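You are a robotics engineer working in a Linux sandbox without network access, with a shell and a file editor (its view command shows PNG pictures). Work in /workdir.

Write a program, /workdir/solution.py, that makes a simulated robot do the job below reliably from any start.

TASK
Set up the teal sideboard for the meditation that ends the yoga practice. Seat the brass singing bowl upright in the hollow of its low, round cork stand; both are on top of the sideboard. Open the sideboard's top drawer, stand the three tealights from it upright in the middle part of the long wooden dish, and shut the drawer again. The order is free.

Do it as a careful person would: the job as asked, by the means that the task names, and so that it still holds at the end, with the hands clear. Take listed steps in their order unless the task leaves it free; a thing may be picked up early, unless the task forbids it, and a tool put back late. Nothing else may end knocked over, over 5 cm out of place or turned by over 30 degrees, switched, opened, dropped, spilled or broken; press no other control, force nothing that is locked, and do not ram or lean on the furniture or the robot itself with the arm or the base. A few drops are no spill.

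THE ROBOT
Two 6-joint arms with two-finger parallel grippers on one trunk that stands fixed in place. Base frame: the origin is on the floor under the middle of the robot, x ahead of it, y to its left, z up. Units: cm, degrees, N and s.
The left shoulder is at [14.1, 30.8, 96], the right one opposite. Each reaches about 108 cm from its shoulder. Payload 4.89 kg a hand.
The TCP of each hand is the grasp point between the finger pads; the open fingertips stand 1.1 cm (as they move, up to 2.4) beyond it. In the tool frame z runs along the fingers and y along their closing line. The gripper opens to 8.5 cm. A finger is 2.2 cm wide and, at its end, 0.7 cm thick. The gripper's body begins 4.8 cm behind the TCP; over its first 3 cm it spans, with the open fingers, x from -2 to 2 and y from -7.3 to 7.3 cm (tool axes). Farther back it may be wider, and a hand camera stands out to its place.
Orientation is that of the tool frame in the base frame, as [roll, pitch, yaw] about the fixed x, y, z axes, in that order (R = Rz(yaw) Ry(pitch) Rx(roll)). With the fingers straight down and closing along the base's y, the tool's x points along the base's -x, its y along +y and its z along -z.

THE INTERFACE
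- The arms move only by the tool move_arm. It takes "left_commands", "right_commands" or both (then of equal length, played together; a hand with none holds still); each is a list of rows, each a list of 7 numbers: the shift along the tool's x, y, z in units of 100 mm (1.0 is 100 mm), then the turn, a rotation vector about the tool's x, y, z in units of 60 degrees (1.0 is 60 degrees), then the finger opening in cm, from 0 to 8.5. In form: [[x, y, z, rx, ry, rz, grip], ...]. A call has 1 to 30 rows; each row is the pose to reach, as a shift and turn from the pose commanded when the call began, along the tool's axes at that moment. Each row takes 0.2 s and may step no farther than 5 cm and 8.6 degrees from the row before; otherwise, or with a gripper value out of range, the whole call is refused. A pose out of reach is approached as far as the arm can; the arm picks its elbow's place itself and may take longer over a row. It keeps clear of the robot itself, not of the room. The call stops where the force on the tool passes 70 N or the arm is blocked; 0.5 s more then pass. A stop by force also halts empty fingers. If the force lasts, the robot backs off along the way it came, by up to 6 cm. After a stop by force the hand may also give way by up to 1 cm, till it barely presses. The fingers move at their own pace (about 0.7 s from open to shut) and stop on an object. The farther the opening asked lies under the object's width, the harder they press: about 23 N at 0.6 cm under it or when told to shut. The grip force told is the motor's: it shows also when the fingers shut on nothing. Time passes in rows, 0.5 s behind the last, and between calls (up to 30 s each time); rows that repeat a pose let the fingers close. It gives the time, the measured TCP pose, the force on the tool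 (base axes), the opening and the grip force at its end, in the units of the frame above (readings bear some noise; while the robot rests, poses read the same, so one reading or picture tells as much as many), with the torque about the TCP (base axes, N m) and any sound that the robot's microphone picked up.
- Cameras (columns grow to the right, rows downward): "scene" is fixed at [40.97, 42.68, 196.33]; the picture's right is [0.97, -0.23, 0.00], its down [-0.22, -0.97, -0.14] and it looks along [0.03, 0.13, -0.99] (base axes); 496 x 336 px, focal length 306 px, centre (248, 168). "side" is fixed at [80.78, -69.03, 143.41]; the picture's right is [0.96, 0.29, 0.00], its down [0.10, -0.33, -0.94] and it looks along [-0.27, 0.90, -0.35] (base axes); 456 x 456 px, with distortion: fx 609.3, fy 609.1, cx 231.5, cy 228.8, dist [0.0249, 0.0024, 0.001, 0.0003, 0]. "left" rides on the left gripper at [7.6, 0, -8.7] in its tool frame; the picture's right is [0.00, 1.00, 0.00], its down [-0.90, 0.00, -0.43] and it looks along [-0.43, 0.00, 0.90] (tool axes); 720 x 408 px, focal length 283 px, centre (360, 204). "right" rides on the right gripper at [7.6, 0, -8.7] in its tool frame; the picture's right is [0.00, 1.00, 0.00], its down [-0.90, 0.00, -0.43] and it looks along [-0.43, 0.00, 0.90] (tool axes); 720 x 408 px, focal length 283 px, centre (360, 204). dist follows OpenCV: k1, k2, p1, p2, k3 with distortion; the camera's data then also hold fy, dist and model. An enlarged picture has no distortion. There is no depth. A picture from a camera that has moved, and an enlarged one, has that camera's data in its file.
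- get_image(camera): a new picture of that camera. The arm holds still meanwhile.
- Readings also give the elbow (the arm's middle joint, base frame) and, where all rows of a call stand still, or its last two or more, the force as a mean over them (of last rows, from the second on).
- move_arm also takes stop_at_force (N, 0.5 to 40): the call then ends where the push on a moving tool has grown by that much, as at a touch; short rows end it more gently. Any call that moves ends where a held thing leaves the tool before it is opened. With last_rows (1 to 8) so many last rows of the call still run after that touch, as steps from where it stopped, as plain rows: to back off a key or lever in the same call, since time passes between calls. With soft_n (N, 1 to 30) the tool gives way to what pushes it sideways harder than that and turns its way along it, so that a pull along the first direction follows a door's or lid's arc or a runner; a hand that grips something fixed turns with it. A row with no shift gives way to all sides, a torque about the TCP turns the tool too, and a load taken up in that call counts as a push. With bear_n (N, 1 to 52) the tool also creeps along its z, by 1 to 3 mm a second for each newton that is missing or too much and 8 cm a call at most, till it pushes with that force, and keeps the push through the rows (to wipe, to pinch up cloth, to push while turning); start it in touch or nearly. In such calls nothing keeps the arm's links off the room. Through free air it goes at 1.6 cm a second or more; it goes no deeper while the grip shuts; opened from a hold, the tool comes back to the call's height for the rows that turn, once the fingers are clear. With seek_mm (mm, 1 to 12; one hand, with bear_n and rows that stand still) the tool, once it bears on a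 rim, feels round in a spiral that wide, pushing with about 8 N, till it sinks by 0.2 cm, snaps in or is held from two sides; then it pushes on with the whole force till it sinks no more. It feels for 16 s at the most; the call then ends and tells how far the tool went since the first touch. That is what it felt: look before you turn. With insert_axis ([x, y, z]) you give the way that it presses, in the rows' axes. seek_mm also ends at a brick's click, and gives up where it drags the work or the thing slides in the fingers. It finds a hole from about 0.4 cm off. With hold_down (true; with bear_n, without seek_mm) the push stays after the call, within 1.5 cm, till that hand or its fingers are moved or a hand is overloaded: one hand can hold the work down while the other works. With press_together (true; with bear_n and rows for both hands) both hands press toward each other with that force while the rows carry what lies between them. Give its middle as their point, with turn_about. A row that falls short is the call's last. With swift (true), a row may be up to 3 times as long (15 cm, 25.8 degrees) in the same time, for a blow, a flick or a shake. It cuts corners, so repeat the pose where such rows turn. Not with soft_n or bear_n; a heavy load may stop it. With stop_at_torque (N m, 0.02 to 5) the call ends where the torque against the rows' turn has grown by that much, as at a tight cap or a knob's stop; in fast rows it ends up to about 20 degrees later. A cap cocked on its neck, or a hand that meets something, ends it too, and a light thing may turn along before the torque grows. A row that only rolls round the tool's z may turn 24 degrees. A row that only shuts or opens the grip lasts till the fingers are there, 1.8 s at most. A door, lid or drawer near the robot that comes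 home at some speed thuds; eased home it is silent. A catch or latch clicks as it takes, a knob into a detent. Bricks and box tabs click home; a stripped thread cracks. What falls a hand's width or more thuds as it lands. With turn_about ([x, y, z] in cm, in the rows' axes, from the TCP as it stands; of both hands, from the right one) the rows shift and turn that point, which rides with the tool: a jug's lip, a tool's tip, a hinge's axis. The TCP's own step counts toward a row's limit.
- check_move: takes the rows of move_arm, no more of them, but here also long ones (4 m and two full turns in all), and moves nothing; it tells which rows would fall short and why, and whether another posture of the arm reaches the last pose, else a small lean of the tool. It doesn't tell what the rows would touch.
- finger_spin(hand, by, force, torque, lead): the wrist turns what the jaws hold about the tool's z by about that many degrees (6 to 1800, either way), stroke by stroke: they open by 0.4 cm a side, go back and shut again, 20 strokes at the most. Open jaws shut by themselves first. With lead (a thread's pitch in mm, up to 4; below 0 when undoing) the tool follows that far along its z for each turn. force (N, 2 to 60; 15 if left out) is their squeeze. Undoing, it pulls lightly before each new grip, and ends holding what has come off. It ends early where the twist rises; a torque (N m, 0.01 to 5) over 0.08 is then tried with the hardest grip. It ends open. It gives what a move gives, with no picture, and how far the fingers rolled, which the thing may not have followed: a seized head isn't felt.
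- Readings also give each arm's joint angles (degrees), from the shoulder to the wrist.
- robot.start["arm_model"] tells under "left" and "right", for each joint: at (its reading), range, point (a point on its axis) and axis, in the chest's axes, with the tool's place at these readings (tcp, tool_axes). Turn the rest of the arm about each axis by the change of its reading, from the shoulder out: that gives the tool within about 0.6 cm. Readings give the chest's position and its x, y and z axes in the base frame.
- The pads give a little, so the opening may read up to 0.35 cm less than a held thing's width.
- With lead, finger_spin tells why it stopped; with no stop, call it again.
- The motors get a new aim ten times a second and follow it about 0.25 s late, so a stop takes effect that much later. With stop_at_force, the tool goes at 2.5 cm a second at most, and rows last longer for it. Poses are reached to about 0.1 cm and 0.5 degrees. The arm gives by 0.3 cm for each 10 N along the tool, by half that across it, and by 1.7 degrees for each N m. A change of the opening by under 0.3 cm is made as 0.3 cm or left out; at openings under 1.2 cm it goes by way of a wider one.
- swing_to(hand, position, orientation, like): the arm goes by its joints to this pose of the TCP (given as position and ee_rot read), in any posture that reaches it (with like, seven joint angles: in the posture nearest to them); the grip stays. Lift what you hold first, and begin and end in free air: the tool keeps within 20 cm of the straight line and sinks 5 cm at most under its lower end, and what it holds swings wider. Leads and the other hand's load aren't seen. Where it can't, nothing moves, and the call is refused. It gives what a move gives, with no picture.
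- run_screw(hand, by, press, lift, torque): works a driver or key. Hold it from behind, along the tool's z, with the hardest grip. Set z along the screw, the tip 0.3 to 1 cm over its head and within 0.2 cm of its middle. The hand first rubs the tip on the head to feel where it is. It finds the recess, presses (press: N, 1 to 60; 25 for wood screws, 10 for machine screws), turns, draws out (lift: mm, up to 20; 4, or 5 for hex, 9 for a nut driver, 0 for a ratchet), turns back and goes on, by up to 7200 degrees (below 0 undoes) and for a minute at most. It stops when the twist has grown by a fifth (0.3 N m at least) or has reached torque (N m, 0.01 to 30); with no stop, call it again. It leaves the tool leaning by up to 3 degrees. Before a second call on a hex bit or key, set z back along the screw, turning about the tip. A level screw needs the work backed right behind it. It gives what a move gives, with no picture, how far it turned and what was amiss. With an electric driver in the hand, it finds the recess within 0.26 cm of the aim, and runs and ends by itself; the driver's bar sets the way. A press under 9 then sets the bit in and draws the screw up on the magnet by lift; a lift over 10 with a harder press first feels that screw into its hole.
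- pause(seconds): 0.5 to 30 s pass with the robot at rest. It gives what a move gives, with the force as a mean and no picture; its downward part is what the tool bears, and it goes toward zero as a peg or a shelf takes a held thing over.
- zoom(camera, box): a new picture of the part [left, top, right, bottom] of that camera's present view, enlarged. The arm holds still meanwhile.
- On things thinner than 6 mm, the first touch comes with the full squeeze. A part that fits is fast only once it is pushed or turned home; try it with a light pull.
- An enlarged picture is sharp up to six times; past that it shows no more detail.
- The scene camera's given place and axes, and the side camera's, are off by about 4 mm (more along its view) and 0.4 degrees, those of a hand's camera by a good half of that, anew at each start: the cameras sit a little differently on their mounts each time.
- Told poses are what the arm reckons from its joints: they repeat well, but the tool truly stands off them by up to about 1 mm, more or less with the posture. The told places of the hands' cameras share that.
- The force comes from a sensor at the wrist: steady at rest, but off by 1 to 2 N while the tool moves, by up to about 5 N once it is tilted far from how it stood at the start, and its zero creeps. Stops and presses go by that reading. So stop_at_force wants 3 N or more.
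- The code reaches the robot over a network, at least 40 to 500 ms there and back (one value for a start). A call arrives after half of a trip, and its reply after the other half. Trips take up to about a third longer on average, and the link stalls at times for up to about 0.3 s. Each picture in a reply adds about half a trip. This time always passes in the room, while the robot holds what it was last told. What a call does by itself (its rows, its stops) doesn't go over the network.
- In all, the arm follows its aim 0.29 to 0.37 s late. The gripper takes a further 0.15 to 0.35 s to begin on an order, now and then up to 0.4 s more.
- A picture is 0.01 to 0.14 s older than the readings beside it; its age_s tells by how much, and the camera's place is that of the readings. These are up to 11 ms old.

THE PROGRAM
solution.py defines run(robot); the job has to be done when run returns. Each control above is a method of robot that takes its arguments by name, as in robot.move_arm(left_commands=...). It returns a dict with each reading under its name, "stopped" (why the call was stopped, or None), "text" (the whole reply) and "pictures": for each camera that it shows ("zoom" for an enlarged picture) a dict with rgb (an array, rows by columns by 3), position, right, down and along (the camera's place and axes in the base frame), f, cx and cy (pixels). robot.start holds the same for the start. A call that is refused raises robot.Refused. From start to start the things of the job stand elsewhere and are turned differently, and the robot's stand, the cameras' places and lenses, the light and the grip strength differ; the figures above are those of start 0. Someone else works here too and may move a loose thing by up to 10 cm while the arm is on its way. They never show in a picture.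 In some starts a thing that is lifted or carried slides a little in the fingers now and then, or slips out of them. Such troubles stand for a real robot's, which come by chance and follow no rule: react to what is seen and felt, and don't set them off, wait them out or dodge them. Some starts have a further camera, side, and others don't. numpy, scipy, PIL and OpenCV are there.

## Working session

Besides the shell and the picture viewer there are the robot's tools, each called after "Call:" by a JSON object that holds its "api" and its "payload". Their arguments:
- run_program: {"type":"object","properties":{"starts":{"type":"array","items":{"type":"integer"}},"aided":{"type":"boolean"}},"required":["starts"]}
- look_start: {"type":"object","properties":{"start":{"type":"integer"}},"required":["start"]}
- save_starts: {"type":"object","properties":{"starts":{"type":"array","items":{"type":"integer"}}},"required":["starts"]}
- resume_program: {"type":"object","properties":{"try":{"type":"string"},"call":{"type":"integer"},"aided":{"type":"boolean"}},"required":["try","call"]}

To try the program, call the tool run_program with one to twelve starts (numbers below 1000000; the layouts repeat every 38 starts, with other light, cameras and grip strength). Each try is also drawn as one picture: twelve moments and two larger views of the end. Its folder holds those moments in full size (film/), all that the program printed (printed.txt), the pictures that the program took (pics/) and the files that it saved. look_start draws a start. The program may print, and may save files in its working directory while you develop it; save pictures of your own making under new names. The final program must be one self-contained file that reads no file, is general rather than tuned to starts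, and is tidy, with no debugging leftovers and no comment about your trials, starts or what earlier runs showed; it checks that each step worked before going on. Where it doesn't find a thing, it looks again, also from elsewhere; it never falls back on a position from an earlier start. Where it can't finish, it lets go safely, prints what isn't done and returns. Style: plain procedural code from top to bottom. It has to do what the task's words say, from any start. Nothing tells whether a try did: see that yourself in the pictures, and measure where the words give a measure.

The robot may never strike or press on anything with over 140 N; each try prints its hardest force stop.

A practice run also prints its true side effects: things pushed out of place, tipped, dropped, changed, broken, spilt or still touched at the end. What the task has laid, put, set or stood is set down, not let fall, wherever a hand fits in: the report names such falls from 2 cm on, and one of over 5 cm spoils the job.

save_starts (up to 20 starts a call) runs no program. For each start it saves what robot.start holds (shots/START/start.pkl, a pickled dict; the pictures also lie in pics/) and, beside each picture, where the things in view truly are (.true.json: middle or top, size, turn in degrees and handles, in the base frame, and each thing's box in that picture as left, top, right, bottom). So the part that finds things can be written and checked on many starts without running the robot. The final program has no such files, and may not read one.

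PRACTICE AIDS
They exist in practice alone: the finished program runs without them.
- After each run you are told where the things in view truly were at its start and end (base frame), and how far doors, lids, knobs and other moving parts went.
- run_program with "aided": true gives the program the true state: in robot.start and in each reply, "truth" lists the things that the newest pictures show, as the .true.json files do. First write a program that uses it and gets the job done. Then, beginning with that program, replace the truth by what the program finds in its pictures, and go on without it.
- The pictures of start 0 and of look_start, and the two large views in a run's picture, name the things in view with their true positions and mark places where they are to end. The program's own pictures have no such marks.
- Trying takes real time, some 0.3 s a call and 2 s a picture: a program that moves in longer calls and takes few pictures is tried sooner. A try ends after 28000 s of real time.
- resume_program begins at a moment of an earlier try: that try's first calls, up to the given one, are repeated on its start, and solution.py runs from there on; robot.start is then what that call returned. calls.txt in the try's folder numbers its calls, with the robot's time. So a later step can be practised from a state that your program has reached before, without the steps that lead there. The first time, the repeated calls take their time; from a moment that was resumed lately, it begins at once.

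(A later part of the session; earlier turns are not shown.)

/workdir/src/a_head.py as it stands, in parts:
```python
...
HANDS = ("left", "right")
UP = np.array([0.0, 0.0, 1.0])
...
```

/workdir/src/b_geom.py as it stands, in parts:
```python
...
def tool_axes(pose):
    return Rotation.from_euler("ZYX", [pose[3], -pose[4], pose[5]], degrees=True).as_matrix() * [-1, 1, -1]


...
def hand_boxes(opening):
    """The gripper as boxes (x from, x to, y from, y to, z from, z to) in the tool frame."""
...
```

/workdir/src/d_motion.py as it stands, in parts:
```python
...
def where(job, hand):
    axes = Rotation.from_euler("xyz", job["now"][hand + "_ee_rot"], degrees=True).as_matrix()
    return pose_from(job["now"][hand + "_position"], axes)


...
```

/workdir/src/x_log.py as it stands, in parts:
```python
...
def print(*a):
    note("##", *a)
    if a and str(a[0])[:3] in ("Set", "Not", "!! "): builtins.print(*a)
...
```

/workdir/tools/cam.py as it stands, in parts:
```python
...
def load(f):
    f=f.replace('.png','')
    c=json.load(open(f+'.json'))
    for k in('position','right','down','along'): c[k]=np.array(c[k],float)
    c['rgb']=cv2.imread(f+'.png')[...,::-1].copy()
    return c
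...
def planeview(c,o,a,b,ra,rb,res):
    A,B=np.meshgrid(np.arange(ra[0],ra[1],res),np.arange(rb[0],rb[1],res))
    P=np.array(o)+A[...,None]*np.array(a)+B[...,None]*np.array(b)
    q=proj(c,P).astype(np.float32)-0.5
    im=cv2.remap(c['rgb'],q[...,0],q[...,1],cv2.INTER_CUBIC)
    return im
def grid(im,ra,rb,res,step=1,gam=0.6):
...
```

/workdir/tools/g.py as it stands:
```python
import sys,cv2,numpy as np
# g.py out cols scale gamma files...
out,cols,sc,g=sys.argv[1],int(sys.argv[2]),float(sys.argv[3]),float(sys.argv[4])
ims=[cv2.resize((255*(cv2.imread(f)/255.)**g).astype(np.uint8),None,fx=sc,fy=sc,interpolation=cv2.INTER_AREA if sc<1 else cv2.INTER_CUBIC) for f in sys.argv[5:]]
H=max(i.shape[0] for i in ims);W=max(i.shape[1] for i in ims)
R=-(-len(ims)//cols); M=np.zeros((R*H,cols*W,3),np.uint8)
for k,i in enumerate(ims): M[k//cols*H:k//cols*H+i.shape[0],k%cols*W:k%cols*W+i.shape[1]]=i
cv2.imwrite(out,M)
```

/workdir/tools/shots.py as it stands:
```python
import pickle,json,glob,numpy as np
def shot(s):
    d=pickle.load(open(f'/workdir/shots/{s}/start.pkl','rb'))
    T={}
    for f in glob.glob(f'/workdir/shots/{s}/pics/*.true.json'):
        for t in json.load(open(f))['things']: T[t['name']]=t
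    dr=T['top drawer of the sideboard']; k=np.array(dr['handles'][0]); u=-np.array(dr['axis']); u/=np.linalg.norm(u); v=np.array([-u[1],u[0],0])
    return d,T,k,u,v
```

Call:
{"api": "run_program", "payload": {"starts": [0,18,7,34], "aided": true}}

```text
start 0: the program ran to its end; ended at 323 s after 138 calls; force stops 0; side effects: none; picture: runs/017_start0/film.png
truly, at the start (base frame, cm): singing bowl middle [44.5, 81.3, 94.7], turned -45.0 degrees; bowl ring top [67.7, 75.8, 91.3], turned 18.0 degrees; top drawer of the sideboard middle [69.3, 48.2, 78.3], slid to 0.0 (shut 0.0, open 24.0); long dish top [62.0, 55.7, 91.3], turned -45.0 degrees; long wooden dish middle [62.0, 55.7, 93.0], turned -45.0 degrees
truly, at the end (base frame, cm): singing bowl middle [64.7, 72.8, 95.6], turned -42.0 degrees; bowl ring top [64.7, 72.8, 91.3], turned 18.0 degrees; top drawer of the sideboard middle [69.3, 48.2, 78.3], slid to 0.0 (shut 0.0, open 24.0); tealight middle [66.2, 51.5, 92.1], turned -84.0 degrees; long dish top [62.0, 55.7, 91.3], turned -45.0 degrees; tealight middle [57.7, 59.9, 92.1], turned 57.0 degrees; long wooden dish middle [62.0, 55.7, 93.0], turned -45.0 degrees
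truly, parts that move: top drawer of the sideboard slides from 0 (shut) to 240 (open) mm: 0 at the start, 0 to 240 on the way, 0 at the end; second drawer of the sideboard slides from 0 (shut) to 240 (open) mm: 0 at the start, 0 to 0 on the way, 0 at the end; middle drawer of the sideboard slides from 0 (shut) to 240 (open) mm: 0 at the start, 0 to 0 on the way, 0 at the end; left glass door of the sideboard turns from 0 (shut) to 105 (open) degrees: 0 at the start, 0 to 0 on the way, 0 at the end
Setback: there is no room for the hand at the tealight.
Setback: there is no room for the hand at the tealight.
Setback: there is no room for the hand at the tealight.
Setback: there is no room for the hand at the tealight.

start 18: the program ran to its end; ended at 332 s after 149 calls; force stops 0; side effects: none; picture: runs/017_start18/film.png
truly, at the start (base frame, cm): singing bowl middle [92.4, 24.9, 94.7], turned -174.0 degrees; bowl ring top [98.3, 7.4, 91.3], turned -176.0 degrees; top drawer of the sideboard middle [83.1, -15.0, 78.3], slid to 0.0 (shut 0.0, open 24.0); long dish top [85.0, -7.6, 91.4], turned -1.0 degrees
truly, at the end (base frame, cm): singing bowl middle [97.2, 7.4, 95.7], turned -168.0 degrees; bowl ring top [97.2, 7.4, 91.3], turned -177.0 degrees; top drawer of the sideboard middle [83.1, -15.0, 78.3], slid to 0.0 (shut 0.0, open 24.0); tealight middle [90.9, -7.8, 92.2], turned 22.0 degrees; long dish top [85.0, -7.6, 91.3], turned -1.0 degrees; tealight middle [79.0, -7.6, 92.2], turned -118.0 degrees; tealight middle [85.0, -7.6, 92.2], turned -91.0 degrees
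truly, parts that move: top drawer of the sideboard slides from 0 (shut) to 240 (open) mm: 0 at the start, 0 to 240 on the way, 0 at the end; second drawer of the sideboard slides from 0 (shut) to 240 (open) mm: 0 at the start, 0 to 0 on the way, 0 at the end; middle drawer of the sideboard slides from 0 (shut) to 240 (open) mm: 0 at the start, 0 to 0 on the way, 0 at the end; left glass door of the sideboard turns from 0 (shut) to 105 (open) degrees: 0 at the start, 0 to 0 on the way, 0 at the end; right glass door of the sideboard turns from 0 (shut) to 105 (open) degrees: 0 at the start, 0 to 0 on the way, 0 at the end

start 7: the program ran to its end; ended at 357 s after 151 calls; force stops 0; side effects: none; picture: runs/017_start7/film.png
truly, at the start (base frame, cm): singing bowl middle [79.0, 26.0, 94.7], turned -90.0 degrees; bowl ring top [87.5, 7.9, 91.3], turned 34.0 degrees; top drawer of the sideboard middle [73.1, -15.0, 78.3], slid to 0.0 (shut 0.0, open 24.0); long dish top [73.2, -4.5, 91.3], turned -90.0 degrees; lace runner middle [64.8, -17.3, 90.5], its own corners [[60.4, 36.9, 90.6], [59.9, -71.0, 90.6], [68.4, -71.5, 90.6], [68.8, 36.5, 90.6]], 100% lying open; round white shell middle [72.0, -39.8, 99.9], turned -165.0 degrees
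truly, at the end (base frame, cm): singing bowl middle [87.2, 7.8, 95.6], turned -87.0 degrees; bowl ring top [87.2, 7.8, 91.3], turned 34.0 degrees; top drawer of the sideboard middle [73.1, -15.0, 78.3], slid to -0.0 (shut 0.0, open 24.0); tealight middle [73.2, 1.5, 92.1], turned 35.0 degrees; long dish top [73.2, -4.5, 91.3], turned -90.0 degrees; tealight middle [73.2, -10.5, 92.1], turned -53.0 degrees; white conch shell middle [72.7, -60.3, 96.8], turned -145.0 degrees; carved stopper middle [85.0, 75.0, 102.1], turned -90.0 degrees; ink flower tile middle [76.6, 44.5, 98.7], turned -122.0 degrees; cork lid middle [87.5, 46.0, 126.6], turned -90.0 degrees; round white shell middle [72.0, -39.8, 99.9], turned -165.0 degrees; blue speckled glass ball middle [87.5, 46.0, 133.9], turned -90.0 degrees
truly, parts that move: top drawer of the sideboard slides from 0 (shut) to 240 (open) mm: 0 at the start, 0 to 240 on the way, -0 at the end; second drawer of the sideboard slides from 0 (shut) to 240 (open) mm: 0 at the start, 0 to 0 on the way, 0 at the end; middle drawer of the sideboard slides from 0 (shut) to 240 (open) mm: 0 at the start, 0 to 0 on the way, 0 at the end; left glass door of the sideboard turns from 0 (shut) to 105 (open) degrees: 0 at the start, 0 to 0 on the way, 0 at the end; right glass door of the sideboard turns from 0 (shut) to 105 (open) degrees: 0 at the start, 0 to 0 on the way, 0 at the end
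Setback: the tealight is not between the fingers.
Setback: the tealight is not between the fingers.
Setback: the tealight is not between the fingers.
Setback: the tealight is not between the fingers.

start 34: the program ran to its end; ended at 289 s after 133 calls; force stops 0; side effects: none; picture: runs/017_start34/film.png
truly, at the start (base frame, cm): singing bowl middle [93.2, 22.5, 94.7], turned -176.0 degrees; bowl ring top [100.5, 3.2, 91.3], turned 24.0 degrees; top drawer of the sideboard middle [83.1, -20.0, 78.3], slid to 0.0 (shut 0.0, open 24.0); long dish top [83.2, -9.5, 91.3], turned -90.0 degrees; lace runner middle [74.8, -22.3, 90.5], its own corners [[70.4, 31.9, 90.6], [69.9, -76.0, 90.6], [78.4, -76.5, 90.6], [78.8, 31.5, 90.6]], 100% lying open; ink flower tile middle [86.6, 39.5, 98.7], turned -122.0 degrees
truly, at the end (base frame, cm): singing bowl middle [97.3, 3.2, 95.6], turned -173.0 degrees; bowl ring top [97.3, 3.2, 91.3], turned 24.0 degrees; top drawer of the sideboard middle [83.1, -20.0, 78.3], slid to -0.0 (shut 0.0, open 24.0); tealight middle [83.2, -9.5, 92.1], turned -29.0 degrees; long dish top [83.2, -9.5, 91.3], turned -90.0 degrees; tealight middle [83.2, -15.4, 92.1], turned -150.0 degrees; tealight middle [83.3, -3.5, 92.1], turned -55.0 degrees
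truly, parts that move: top drawer of the sideboard slides from 0 (shut) to 240 (open) mm: 0 at the start, 0 to 240 on the way, -0 at the end; second drawer of the sideboard slides from 0 (shut) to 240 (open) mm: 0 at the start, 0 to 0 on the way, 0 at the end; middle drawer of the sideboard slides from 0 (shut) to 240 (open) mm: 0 at the start, 0 to 0 on the way, 0 at the end; right glass door of the sideboard turns from 0 (shut) to 105 (open) degrees: 0 at the start, 0 to 0 on the way, 0 at the end; left glass door of the sideboard turns from 0 (shut) to 105 (open) degrees: 0 at the start, 0 to 0 on the way, 0 at the end
```

```bash
cd /workdir; for s in 0 18 7 34; do echo == $s; grep '^##' runs/017_start$s/trace.txt | cut -c1-150; done; grep -n -A12 "## light" runs/017_start7/trace.txt | sed -n '27,48p' | cut -c1-200
```

```text
== 0
## light [ 7.6 -1. ] room 0.85 [ 48.9  26.3  77.1 225.   15.    0. ]
## light [11.3  9.5] room 0.64 [ 44.2  35.9  77.1 335.  -15.    0. ]
##   draw out 1.3 [ 44.3  36.   78.6 345.  -35.    0. ] [ 3.7 -2.7  0. ]
## light [12.   5.7] room 1.32 [ 47.1  33.8  77.  345.   -5.    0. ]
## light [  7. -10.] room -0.46 [54.5 19.2 76.9 45.   0.   0. ]
## Setback: there is no room for the hand at the tealight.
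## light [  7. -10.] room -0.46 [54.5 19.2 76.9 45.   0.   0. ]
## Setback: there is no room for the hand at the tealight.
## light [  7. -10.] room -0.46 [54.5 19.2 76.9 45.   0.   0. ]
## Setback: there is no room for the hand at the tealight.
## light [  7. -10.] room -0.46 [54.5 19.2 76.9 45.   0.   0. ]
## Setback: there is no room for the hand at the tealight.
## stand way [-3.09 -3.09 -0.  ] (np.float64(190.0), -35)
## stand way [-0.09 -0.09 -0.  ] (np.float64(190.0), -30)
## bowl stance 190.0 -30
## bowl normal [0. 0. 1.]
## bowl touch [-0.01 -0.01  0.07  0.    0.1  -0.2 ]
## seated [0.  0.  0.1] [0. 0. 1.]
== 18
## light [10.1 -1. ] room 1.32 [ 55.4 -15.9  77.  210.    5.    0. ]
##   slid [-0.03  0.07  0.74]
## light [14.2  9. ] room 1.2 [59.3 -6.3 77.1 70.  10.   0. ]
## light [ 7.9 -7.1] room 0.13 [ 53.5 -21.9  77.1  30.  -15.    0. ]
##   draw out 0.49 [ 53.1 -22.1  78.7  30.  -25.    0. ] [4.1 2.1 0. ]
## light [11.  -5.6] room 1.31 [ 56.2 -20.6  76.9 220.    0.    0. ]
## stand way [-1.15  0.   -0.  ] (np.float64(145.0), -30)
## stand way [-0.05  0.   -0.  ] (np.float64(145.0), -30)
## bowl stance 145.0 -30
## bowl normal [0. 0. 1.]
## bowl touch [-0.02  0.09  0.48  0.    0.2   0.  ]
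## seated [0.  0.  0.2] [0. 0. 1.]
== 7
## light [12.4  6. ] room 1.19 [47.6 -9.  76.9 60.   0.   0. ]
## light [ 8.8 -0.7] room 1.12 [ 44.3 -15.7  77.1 180.   10.    0. ]
##   slid [-0.13  0.02 -0.16]
## light [12.8 -8.9] room 1.08 [ 48.  -23.9  76.9  80.    0.    0. ]
## Setback: the tealight is not between the fingers.
## light [12.8 -8.9] room 1.08 [ 48.  -23.9  76.9  80.    0.    0. ]
## Setback: the tealight is not between the fingers.
## light [12.8 -8.9] room 1.08 [ 48.  -23.9  76.9  80.    0.    0. ]
## Setback: the tealight is not between the fingers.
## light [12.8 -8.9] room 1.08 [ 48.  -23.9  76.9  80.    0.    0. ]
## Setback: the tealight is not between the fingers.
## stand way [-0.35  0.   -0.  ] (np.float64(145.0), -30)
## stand way [-0.05  0.   -0.  ] (np.float64(145.0), -30)
## bowl stance 145.0 -30
## bowl normal [0. 0. 1.]
## bowl touch [-0.02  0.01  0.12  0.    0.1  -0.3 ]
## seated [0.  0.  0.1] [0. 0. 1.]
== 34
## light [14.  -6.7] room 1.23 [ 59.2 -26.7  76.9 310.    0.    0. ]
## light [11.8 -0. ] room 1.14 [ 57.1 -19.9  77.   60.   -5.    0. ]
## light [10.   7.7] room 0.8 [ 55.5 -12.6  77.1 130.   15.    0. ]
##   slid [-0.05 -0.   -0.2 ]
## stand way [-3.35  0.   -0.  ] (np.float64(150.0), -35)
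## stand way [-0.15  0.   -0.  ] (np.float64(145.0), -30)
## bowl stance 145.0 -30
## bowl normal [0. 0. 1.]
## bowl touch [ 0.05 -0.01  0.1  -0.1   0.1  -0.2 ]
## seated [0.  0.  0.1] [0. 0. 1.]
55-53 t 131.0 r 16 [55.19, -10.51, 99.96, 0.1, 9.8, 0.0] uv (-4.01, 4.49) F [-1.5, -0.6, 0.2] w 3.8 {} 
--
70:## light [12.8 -8.9] room 1.08 [ 48.  -23.9  76.9  80.    0.    0. ]
71-67 t 155.6 r 17 [47.99, -23.88, 99.97, 80.1, -0.1, 0.2] uv (-11.21, -8.88) F [-0.9, 0.1, 0.0] w 5.04 {} 
72-68 t 158.3 r 9 [48.03, -23.91, 86.94, 80.1, -0.2, 0.2] uv (-11.17, -8.91) F [-0.7, -0.2, 0.3] w 5.04 {} 
73-69 t 161.7 r 12 [48.06, -23.94, 80.43, 80.1, 0.2, -0.1] uv (-11.14, -8.94) F [-0.6, -0.3, -0.1] w 5.04 {'stop_at_force': 5} 
74-70 look light hover [('bowl', [79.0, 26.0, 94.7], 0), ('tealight', [48.0, -23.9, 75.3], 0), ('dish', [73.2, -4.5, 93.0], 0)]
75-71 t 163.7 r 4 [48.02, -23.88, 79.38, 80.1, 0.2, -0.1] uv (-11.18, -8.88) F [-0.9, -0.5, 0.1] w 5.04 {} 
76-72 t 166.7 r 11 [48.01, -23.9, 76.98, 80.0, -0.6, 0.0] uv (-11.19, -8.9) F [-0.5, -0.3, 0.0] w 5.04 {'stop_at_force': 4} 
77-73 look light low [('bowl', [79.0, 26.0, 94.7], 0), ('dish', [73.2, -4.5, 93.0], 0)]
78-## Setback: the tealight is not between the fingers.
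79-74 t 170.7 r 14 [47.92, -24.03, 103.92, 80.1, -0.6, 0.0] uv (-11.28, -9.03) F [-0.5, -0.2, -0.4] w 5.04 {} 
80-75 t 174.9 r 17 [47.23, -14.99, 100.17, -0.1, -24.9, 0.2] uv (-11.97, 0.01) F [-0.4, 0.0, -0.8] w 8.53 {} 
81-76 look drawer [('bowl', [79.0, 26.0, 94.7], 0), ('tealight', [48.0, -23.9, 75.3], 0), ('dish', [73.2, -4.5, 93.0], 0)]
82:## light [12.8 -8.9] room 1.08 [ 48.  -23.9  76.9  80.    0.    0. ]
83-77 t 179.8 r 17 [48.04, -23.92, 99.92, 79.7, 0.2, -0.1] uv (-11.16, -8.92) F [-0.2, -0.1, 0.1] w 5.04 {} 
84-78 t 182.4 r 9 [47.99, -23.9, 86.92, 80.2, 0.1, -0.0] uv (-11.21, -8.9) F [-0.4, -0.2, 0.1] w 5.04 {} 
85-79 t 185.9 r 12 [47.98, -23.94, 80.42, 80.2, 0.1, -0.0] uv (-11.22, -8.94) F [-0.4, 0.2, 0.2] w 5.04 {'stop_at_force': 5} 
86-80 look light hover [('bowl', [79.0, 26.0, 94.7], 0), ('tealight', [48.0, -23.9, 75.3], 0), ('dish', [73.2, -4.5, 93.0], 0)]
87-81 t 187.9 r 4 [47.98, -23.86, 79.45, 79.7, -0.2, 0.4] uv (-11.22, -8.86) F [-0.2, 0.1, 0.1] w 5.04 {} 
88-82 t 191.1 r 12 [47.96, -23.91, 76.85, 80.2, -0.3, -0.2] uv (-11.24, -8.91) F [-0.4, 0.1, 0.4] w 5.04 {'stop_at_force': 4} 
89-83 look light low [('bowl', [79.0, 26.0, 94.7], 0), ('dish', [73.2, -4.5, 93.0], 0)]
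```

```bash
cd /workdir; cat > tools/runlog.py <<'EOF'
import pickle,glob,json,cv2,numpy as np
def entries(run):
    """log entries of a run, each with its picture"""
    L=pickle.load(open(run+'/log.pkl','rb'))
    files=[f for f in sorted(glob.glob(run+'/pics/*.png')) if not f.split('/')[-1].startswith('000_')]
    assert len(files)>=len(L),(len(files),len(L))
    for e,f in zip(L,files):
        assert f.endswith(e['camera']+'.png'),(f,e['camera'])
        e['file']=f
    return L
def picture(e):
    c=json.load(open(e['file'][:-4]+'.json'))
    p={k:np.array(c[k],float) for k in('position','right','down','along')}
    p.update({k:c[k] for k in('f','cx','cy')}); p['rgb']=cv2.imread(e['file'])[...,::-1].copy(); p['truth']=e['truth']
    return p
if __name__=='__main__':
    import sys
    for e in entries(sys.argv[1]):
        if len(sys.argv)==2 or e['tag'] in sys.argv[2:]: print(e['file'] if len(sys.argv)>2 else (e['tag'],e['file']))
EOF
f(){ python3 tools/runlog.py runs/017_start$1 "$2" | sed -n "$3p"; }
python3 tools/g.py view/m.png 3 0.7 0.7 $(f 18 "knob far" 1) $(f 18 "knob near" 1) $(f 18 "knob after" 1) $(f 18 "drawer" 1) $(f 18 "light hover" 1) $(f 18 "light low" 1) $(f 18 "dish held" 1) $(f 18 "dish held" 6) $(f 18 "dish after" 3) $(f 7 "light low" 3) $(f 7 "dish held" 4)  $(f 0 "light drag" 1)
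```

```text
(no output)
```

View /workdir/view/m.png

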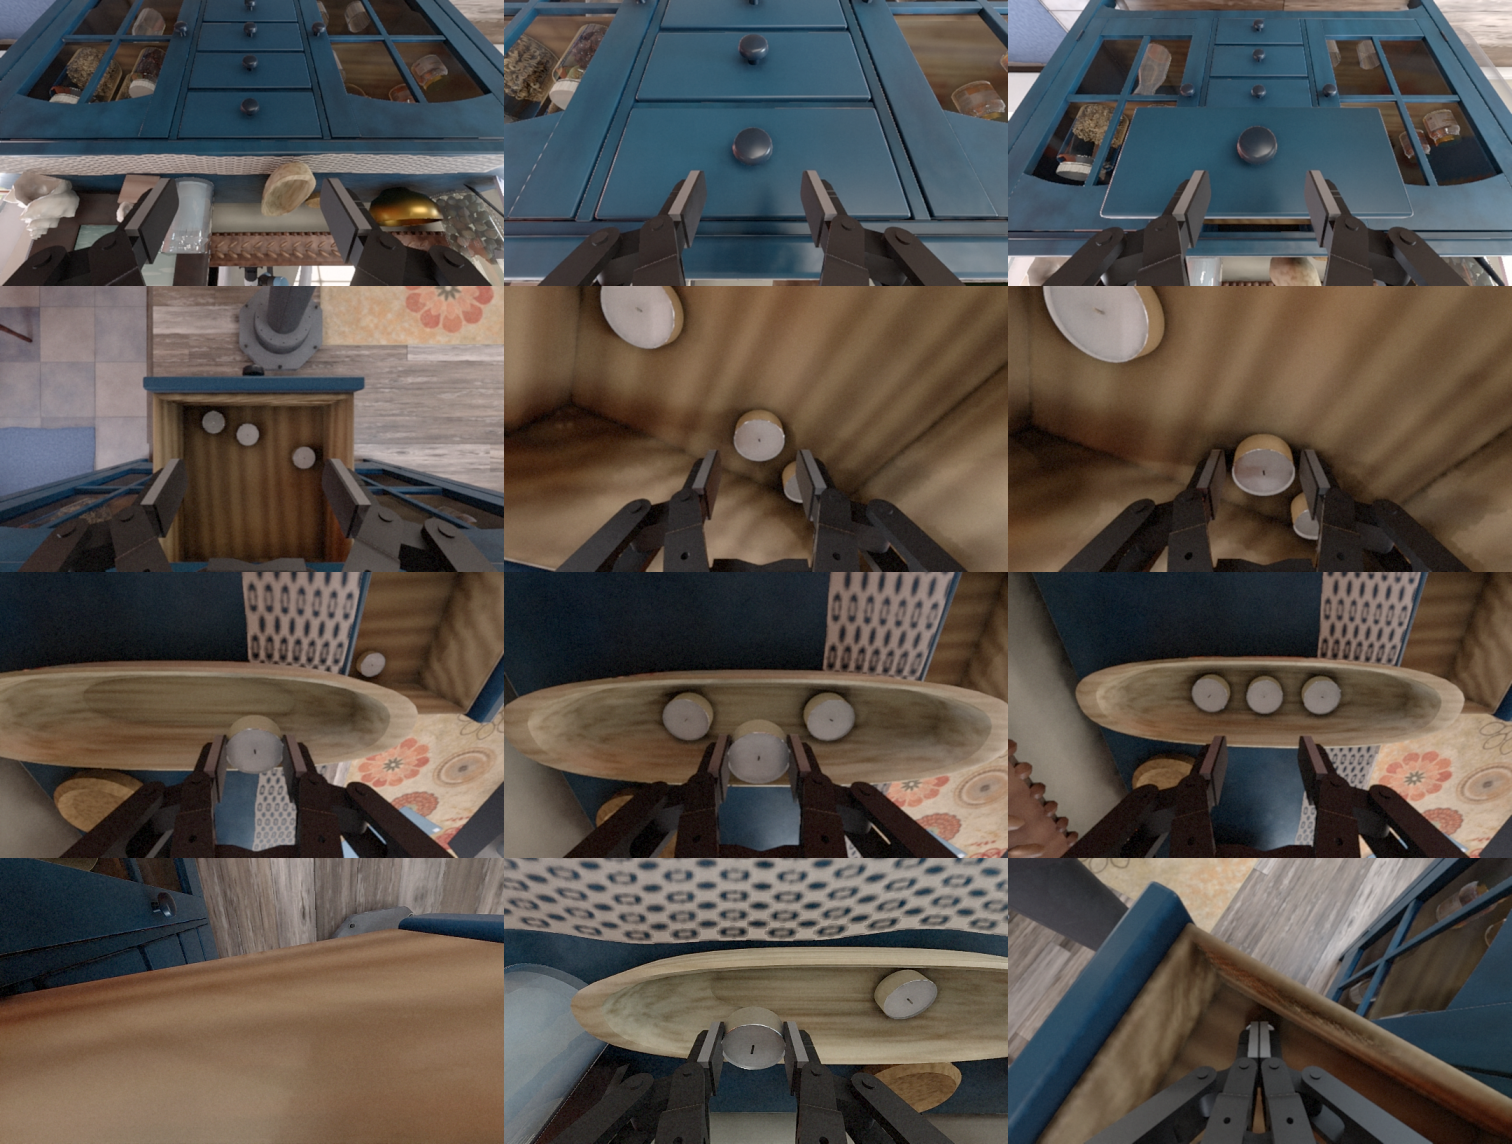

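```bash
cd /workdir; f(){ python3 tools/runlog.py runs/017_start$1 "$2" | sed -n "$3p"; }
python3 tools/g.py view/m.png 3 0.7 0.7 $(f 18 "bowl above" 1) $(f 18 "bowl low" 1) $(f 18 "bowl held" 1) $(f 18 "bowl over" 1) $(f 18 "bowl after" 1) $(f 0 "bowl above" 1) $(f 0 "bowl held" 1) $(f 34 "bowl above" 1) $(f 7 "bowl after" 1)
```

```text
(no output)
```

View /workdir/view/m.png

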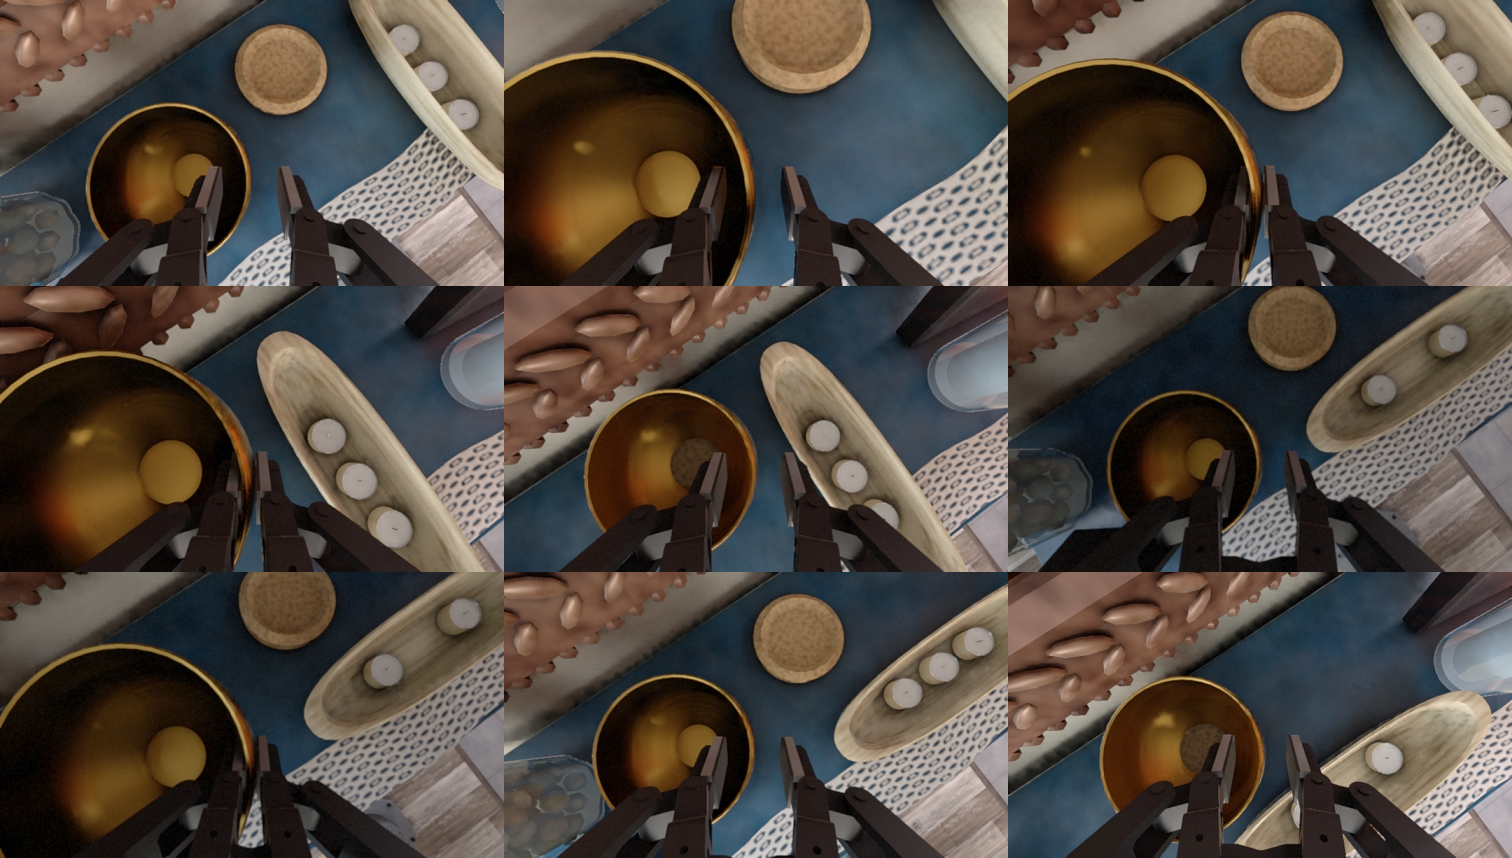

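```bash
cd /workdir; python3 - <<'EOF'
import sys; sys.path.insert(0,'tools')
from runlog import *
for r in ['010_start1','010_start0','015_start25','017_start0','017_start18','017_start7','017_start34']:
    o=[]
    for e in entries('runs/'+r):
        if e['tag'] in('bowl low','bowl held','bowl over'):
            t=[t for t in e['truth'] if t['name']=='singing bowl'][0]
            o.append((np.round(np.array(t['centre'])-e['now']['left_position'],1).tolist(),t['tilt'],t['yaw'],e['now']['left_width']))
    print(r,o)
EOF
cat > tools/t_outline.py <<'EOF'
import sys; sys.path.insert(0,'/workdir/tools')
from runlog import *; from cam import *
ims=[]
for r,tag,k in (('017_start18','dish after',2),('017_start34','dish after',2),('017_start34','dish held',1)):
    e=[e for e in entries('runs/'+r) if e['tag']==tag][k]; p=picture(e)
    t=[t for t in e['truth'] if t['name']=='long dish'][0]; a=np.radians(t['yaw']); u=np.array([np.cos(a),np.sin(a),0]); v=np.array([-u[1],u[0],0])
    o=np.array([*t['top'][:2],95.55]); print(r,'cam',np.round([(p['position']-o)@u,(p['position']-o)@v,p['position'][2]],1))
    ims.append(grid(planeview(p,o,u,v,(-20,20),(-6,6),0.03),(-20,20),(-6,6),0.03,1,0.8))
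cv2.imwrite('view/m.png',np.vstack(ims))
EOF
python3 tools/t_outline.py
```

```text
010_start1 [([4.5, 6.0, -2.8], 0, -90.0, 3.51), ([4.1, 6.1, -3.0], 1, -87.0, 0.61), ([2.8, 6.6, -3.3], 3, -75.0, 1.01)]
010_start0 [([-1.7, 7.3, -2.8], 0, -45.0, 3.52), ([-2.0, 6.9, -3.3], 3, -41.0, 0.83), ([-4.3, 4.3, -5.0], 19, -10.0, 2.11)]
015_start25 [([4.5, 6.0, -2.8], 0, 176.0, 3.48), ([3.9, 6.2, -3.0], 2, -178.0, 0.8), ([3.9, 6.2, -3.0], 2, -178.0, 0.8)]
017_start0 [([-1.1, 7.4, -2.8], 0, -45.0, 3.47), ([-1.4, 7.2, -3.2], 2, -42.0, 0.64), ([-1.4, 7.1, -3.2], 2, -42.0, 0.64)]
017_start18 [([4.5, 6.0, -2.8], 0, -174.0, 3.55), ([4.2, 6.1, -2.9], 0, -171.0, 0.79), ([4.1, 6.1, -3.3], 3, -168.0, 0.79)]
017_start7 [([4.5, 5.9, -2.8], 0, -90.0, 3.49), ([4.0, 6.1, -3.1], 2, -87.0, 0.63), ([4.1, 6.0, -3.1], 2, -87.0, 0.63)]
017_start34 [([4.6, 6.0, -2.8], 0, -176.0, 3.51), ([4.3, 6.1, -2.7], 1, -173.0, 0.81), ([4.3, 6.1, -2.7], 1, -173.0, 0.81)]
017_start18 cam [ -0.2  -7.8 112.6]
017_start34 cam [  0.   -9.9 110.4]
017_start34 cam [ -6.   -7.6 107.5]
```

View /workdir/view/m.png

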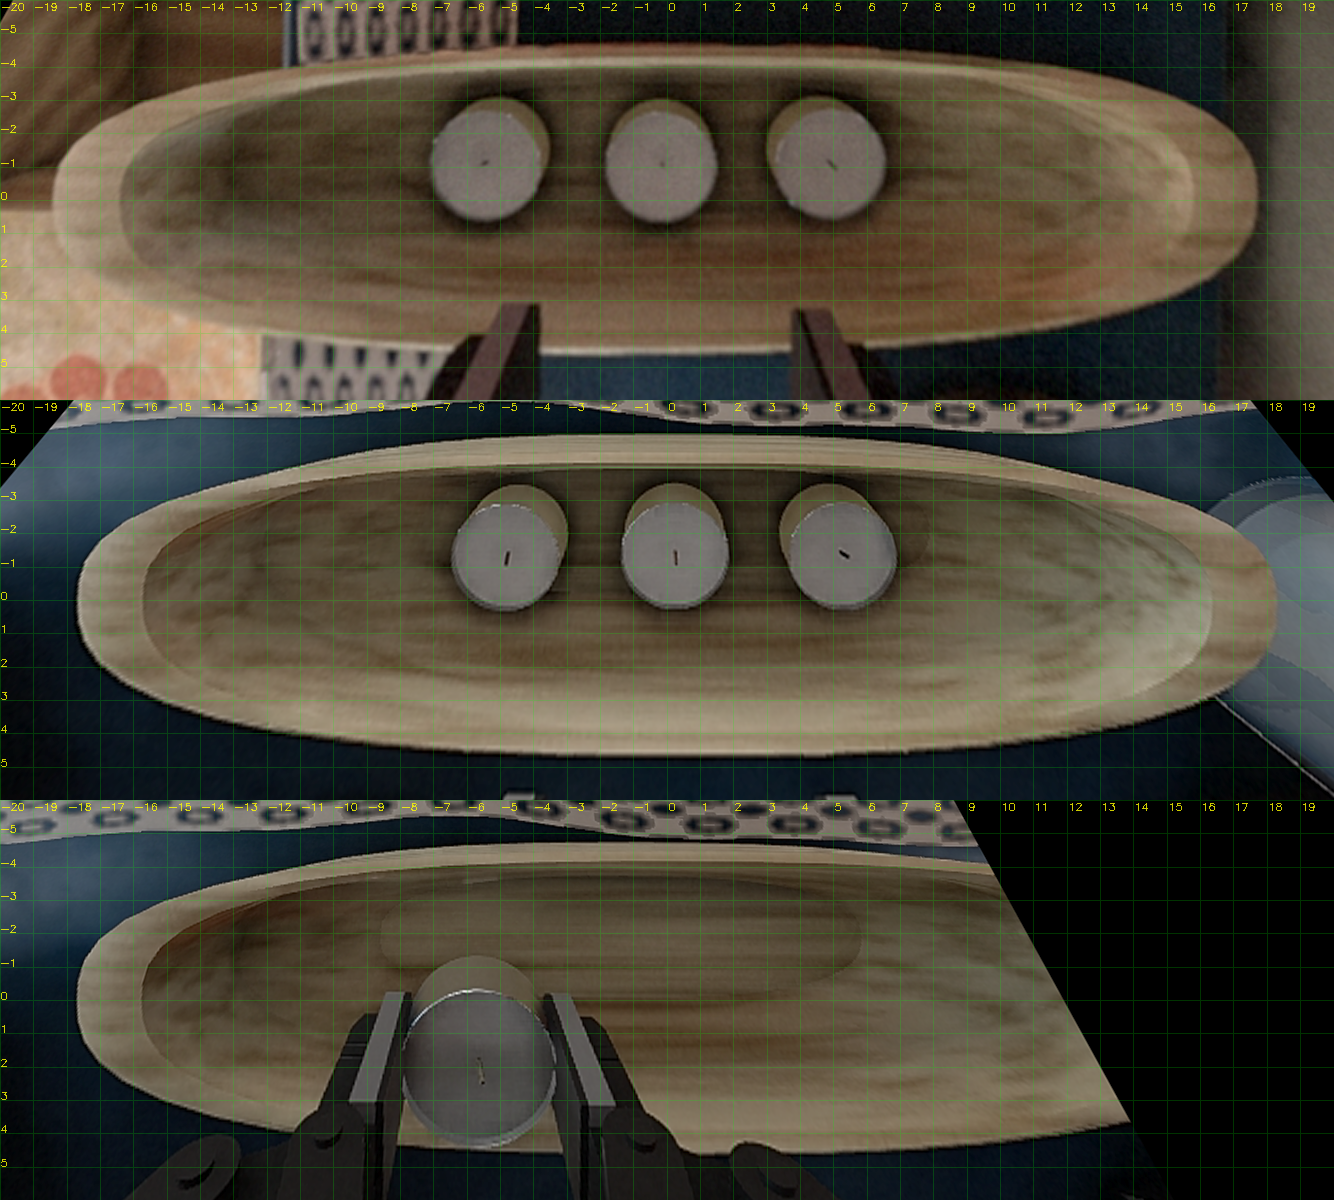

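```bash
cd /workdir; python3 - <<'EOF'
import sys; sys.path.insert(0,'tools')
from shots import *; import cv2
ims=[]
for s in (1,2,5,9,13,18):
    d,*_=shot(s)
    for h in ('left','right'):
        im=d['pictures'][h]['rgb'][200:408,170:550,::-1]
        ims.append((255*(im/255.)**0.7).astype(np.uint8))
cv2.imwrite('view/m.png',np.vstack([np.hstack(ims[i:i+4]) for i in range(0,12,4)]))
d,*_=shot(5); im=d['pictures']['left']['rgb'][215:400,400:600,::-1]
im=cv2.resize((255*(im/255.)**0.6).astype(np.uint8),None,fx=4,fy=4,interpolation=cv2.INTER_CUBIC)
def px(p):
    d=np.array(p)-[7.6,0,-8.7]; z=d@[-0.43,0,0.903]; return (int((360+283*d[1]/z-400)*4),int((204+283*(d@[-0.903,0,-0.43])/z-215)*4))
for y in (4.25,5.0):
    P=[(1.1,y,1.1),(-1.1,y,1.1),(-1.1,y,-2.65),(1.1,y,-2.65)]
    for p in P: cv2.circle(im,px(p),3,(0,255,0) if y<4.5 else (0,0,255),-1)
cv2.imwrite('view/m2.png',im)
p=d['pictures']['left']; from scipy.spatial.transform import Rotation as R
A=R.from_euler('xyz',d['left_ee_rot'],degrees=True).as_matrix(); print(A.T@(np.array(p['position'])-d['left_position']),A.T@p['along'],p['f'], [ (round(shot(s)[0]['pictures']['left']['f']),shot(s)[0]['pictures']['left']['rgb'].shape[:2],round(shot(s)[0]['pictures']['scene']['f'])) for s in range(0,38,6)])
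EOF
```

```text
[ 7.59  0.04 -8.62] [-4.291e-01  1.000e-04  9.032e-01] 282.9 [(283, (408, 720), 306), (283, (408, 720), 355), (283, (408, 720), 422), (283, (408, 720), 393), (283, (408, 720), 462), (283, (408, 720), 289), (283, (408, 720), 312)]
```

View /workdir/view/m.png

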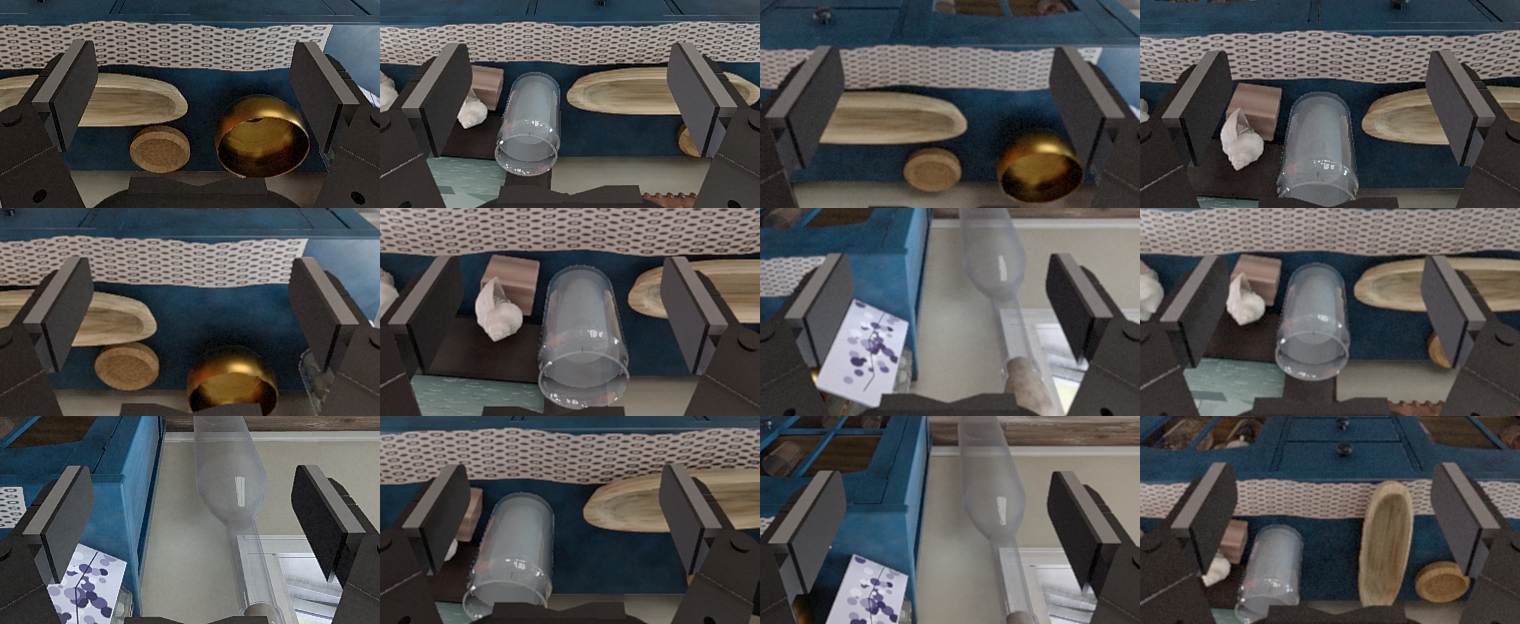

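View /workdir/view/m2.png

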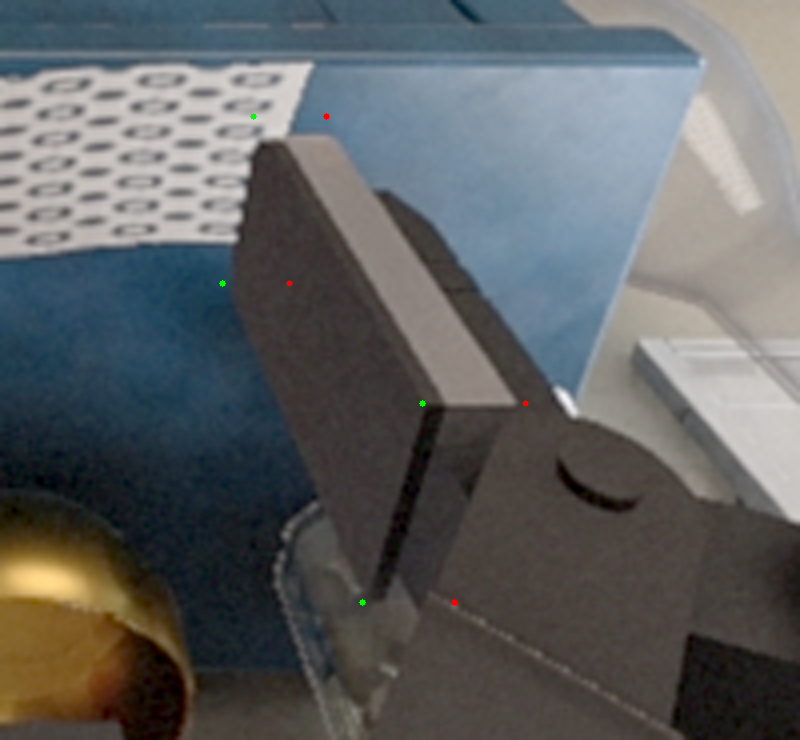

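```bash
cd /workdir; cat > src/c1_see.py <<'EOF'

# ---------------------------------------------------------------- pictures

def project(view, points):
    rays = points - view["position"]
    depth = np.maximum(rays @ view["along"], 0.5)
    return np.stack([view["cx"] + view["f"] * (rays @ view["right"]) / depth - 0.5,
                     view["cy"] + view["f"] * (rays @ view["down"]) / depth - 0.5], axis=-1)


def sample(image, pixels):
    pixels = pixels.astype(np.float32)
    return cv2.remap(image, pixels[..., 0], pixels[..., 1], cv2.INTER_LINEAR)


def view_of(picture):
    """A picture with its camera, its warmth (red against blue) and its brightness, both as logarithms."""
    view = {key: np.array(picture[key], dtype=float) for key in ("position", "right", "down", "along", "f", "cx", "cy")}
    red, green, blue = np.moveaxis(cv2.GaussianBlur(picture["rgb"].astype(np.float32), (0, 0), 0.7) + 6, -1, 0)
    return {**view, "warmth": np.log(red / blue), "brightness": np.log(red + green + blue), "free": np.ones_like(red)}


def from_tool(view, pose):
    """A hand camera's view in the frame of its own tool."""
    axes = tool_axes(pose)
    return {**view, "position": (view["position"] - pose[:3]) @ axes, **{key: view[key] @ axes for key in ("right", "down", "along")}}


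def hide_gripper(view, pose, opening):
    own, hidden = from_tool(view, pose), np.zeros(view["free"].shape, np.uint8)
    for box in hand_boxes(opening):
        corners = project(own, np.array(list(product(box[0:2], box[2:4], box[4:6]))))
        cv2.fillConvexPoly(hidden, cv2.convexHull(corners.astype(np.int32)), 1)
    view["free"] = 1 - cv2.dilate(hidden, np.ones((5, 5), np.uint8)).astype(np.float32)


def rings(*levels, power=2.0):
    """A convex shape made of level rings (height, half length, half width); a higher power makes them boxier."""
    angles = np.linspace(0, 2 * np.pi, 90, endpoint=False)
    unit = [np.sign(wave) * np.abs(wave) ** (2 / power) for wave in (np.cos(angles), np.sin(angles))]
    return np.concatenate([np.column_stack([a * unit[0], b * unit[1], np.full(90, z)]) for z, a, b in levels])


def placed(points, state):
    """A shape's points at a state [x, y, z, angle, tip about x, tip about y]."""
    turn = Rotation.from_rotvec([state[4], state[5], 0], degrees=True) * Rotation.from_euler("z", state[3], degrees=True)
    return turn.apply(points) + state[:3]


def outline(view, shapes, state):
    """Points of the shapes that lie on their outlines in a view, and the outward directions there."""
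    points, outward = [], []
    for shape in shapes:
        pixels = project(view, placed(shape, state))
        hull = cv2.convexHull(pixels.astype(np.float32), returnPoints=False)[:, 0]
        hull = np.append(hull, hull[0])
        steps = np.diff(pixels[hull], axis=0)
        way = np.concatenate([[0], np.cumsum(np.linalg.norm(steps, axis=1))])
        marks = (np.arange(100) + 0.5) / 100 * way[-1]
        points.append(np.column_stack([np.interp(marks, way, column) for column in shape[hull].T]))
        across = steps[np.searchsorted(way, marks) - 1] @ [[0, -1], [1, 0]]
        outward.append(across / np.linalg.norm(across, axis=1, keepdims=True))
    return np.concatenate(points), np.concatenate(outward)


def fit_outline(view, image, shapes, guess, spread, reach, contrast):
    """Lays the shapes' outlines on the edges where an image falls off outward by some contrast.

    The spread tells how far each part of the state may stray from the guess, the reach how many pixels
    far the first edges are sought. Gives the state, the share of the outline in view, and the share of
    that which lies on an edge.
    """
    guess, spread = np.array(guess, dtype=float), np.array(spread, dtype=float)
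    change = np.zeros(6)
    for width in (reach, reach * 0.6, reach * 0.35, 3.0, 2.0, 2.0):
        state = guess + change * spread
        points, outward = outline(view, shapes, state)
        pixels = project(view, placed(points, state))
        steps = np.arange(-np.ceil(width) - 1.5, np.ceil(width) + 1.6, 0.25)
        lines = pixels[:, None] + steps[:, None] * outward[:, None]
        values, free = sample(image, lines), sample(view["free"], lines) > 0.99
        falls = (values[:, :-12] - values[:, 12:]) * free[:, :-12] * free[:, 12:]
        best = np.argmax(falls * np.exp(-0.5 * (steps[6:-6] / max(width, 2.0)) ** 2), axis=1)
        shown = free[:, len(steps) // 2]
        edges = shown & (falls[np.arange(len(best)), best] > contrast) & (best > 0) & (best < falls.shape[1] - 1)
        if edges.sum() < 12:
            return state, shown.mean(), 0.0
        targets = pixels + steps[6:-6][best, None] * outward

        def misses(change):
            off = ((project(view, placed(points[edges], guess + change * spread)) - targets[edges]) * outward[edges]).sum(axis=1)
            scale = max(width / 4, 0.6)
            return np.concatenate([np.sign(off) * np.sqrt(np.log1p((off / scale) ** 2)), change])

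        change = least_squares(misses, change, method="lm", max_nfev=100).x
    return guess + change * spread, shown.mean(), (np.abs(steps[6:-6][best[edges]]) < 1.3).sum() / shown.sum()


def mount_error(view, pose):
    """How far a hand's camera sits off its told place (tool frame), by the pale strips on the wide open fingers."""
    own = from_tool(view, pose)
    strips = [np.array(list(product([1.1], side * np.array(STRIP_Y), STRIP_Z))) for side in (-1, 1)]
    shifts = np.array(list(product(np.arange(-0.6, 0.61, 0.1), repeat=3)))
    inner = np.array([[1.1, side * np.mean(STRIP_Y), z] for side in (-1, 1) for z in np.linspace(STRIP_Z[0] + 0.15, STRIP_Z[1] - 0.9, 8)])
    sides = np.sign(inner[:, 1:2]) * [0, 0.5, 0]
    inside, *beside = [sample(own["brightness"], project(own, shifts[:, None] + points)) for points in (inner, inner - sides, inner + sides)]
    ends = sample(own["brightness"], project(own, shifts[:, None] + inner[::8] - 0.3 * UP))
    score = np.minimum(inside - np.maximum(*beside), 0.3).mean(axis=1) + np.minimum(inside[:, ::8] - ends, 0.3).mean(axis=1) / 2
    state, _, share = fit_outline(own, own["brightness"], strips, [*shifts[np.argmax(score)], 0, 0, 0], [0.4, 0.4, 0.4, 0, 0, 0], 4, 0.05)
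    return -state[:3], share
EOF
cat > tools/t_mount.py <<'EOF'
import sys; sys.path.insert(0,'/workdir/tools')
exec(''.join(open('/workdir/src/'+f).read() for f in ('a_head.py','b_geom.py','c1_see.py','d_motion.py')))
from shots import *
import time
STRIP_Y,STRIP_Z=eval(sys.argv[1])
R=[];M=[];t0=time.time(); ims=[]
for s in range(38):
    d,*_=shot(s)
    for h in HANDS:
        v=view_of(d['pictures'][h]); pose=where({'now':d},h); o=from_tool(v,pose); M.append(o['position'])
        e,q=mount_error(v,pose); R.append([*e,q])
        im=d['pictures'][h]['rgb'][...,::-1].copy(); im=(255*(im/255.)**0.6).astype(np.uint8)
        im=cv2.resize(im,None,fx=2,fy=2)
        for side in(-1,1):
            for p in project(o,np.array(list(product([1.1], side * np.array(STRIP_Y), STRIP_Z)))-e): cv2.circle(im,tuple((2*p+0.5).round().astype(int)),2,(0,0,255),-1)
        ims.append(np.hstack([im[460:680,340:560],im[460:680,880:1100]]))
R=np.array(R); print(time.time()-t0,np.mean(M,0),np.std(M,0)); print('mean',R.mean(0).round(3),'std',R.std(0).round(3),'max',np.abs(R).max(0).round(2)); print(np.sort(R[:,3]).round(2))
o=np.argsort(R[:,3]); pick=[*o[:6],*o[-3:]]
cv2.imwrite('/workdir/view/m.png',np.vstack([np.hstack([ims[i] for i in pick[k:k+3]]) for k in (0,3,6)])); print(R[pick].round(2).tolist())
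EOF
python3 tools/t_mount.py "(4.42,5.0),(-2.65,1.1)"
```

```text
5.132049560546875 [ 7.57072091e+00  3.63583880e-03 -8.68364648e+00] [0.02874518 0.02414488 0.0581517 ]
mean [ 0.072  0.021 -0.029  0.842] std [0.185 0.147 0.306 0.049] max [0.51 0.33 0.8  0.92]
[0.58 0.75 0.76 0.77 0.78 0.78 0.78 0.79 0.79 0.8  0.8  0.8  0.8  0.8
 0.82 0.82 0.82 0.82 0.82 0.82 0.82 0.82 0.83 0.83 0.83 0.83 0.83 0.83
 0.83 0.84 0.84 0.84 0.84 0.84 0.84 0.84 0.84 0.84 0.84 0.84 0.84 0.84
 0.84 0.84 0.86 0.86 0.86 0.86 0.86 0.86 0.87 0.87 0.87 0.87 0.88 0.88
 0.88 0.88 0.88 0.88 0.88 0.88 0.88 0.88 0.89 0.89 0.9  0.9  0.9  0.9
 0.9  0.9  0.9  0.9  0.91 0.92]
[[0.3, 0.14, 0.31, 0.58], [-0.13, 0.04, 0.23, 0.75], [0.35, 0.13, -0.32, 0.76], [0.13, 0.19, 0.38, 0.77], [0.4, -0.27, 0.01, 0.78], [0.27, -0.19, -0.3, 0.78], [0.1, -0.17, -0.2, 0.9], [0.01, 0.33, 0.06, 0.91], [0.22, 0.26, -0.21, 0.92]]
```

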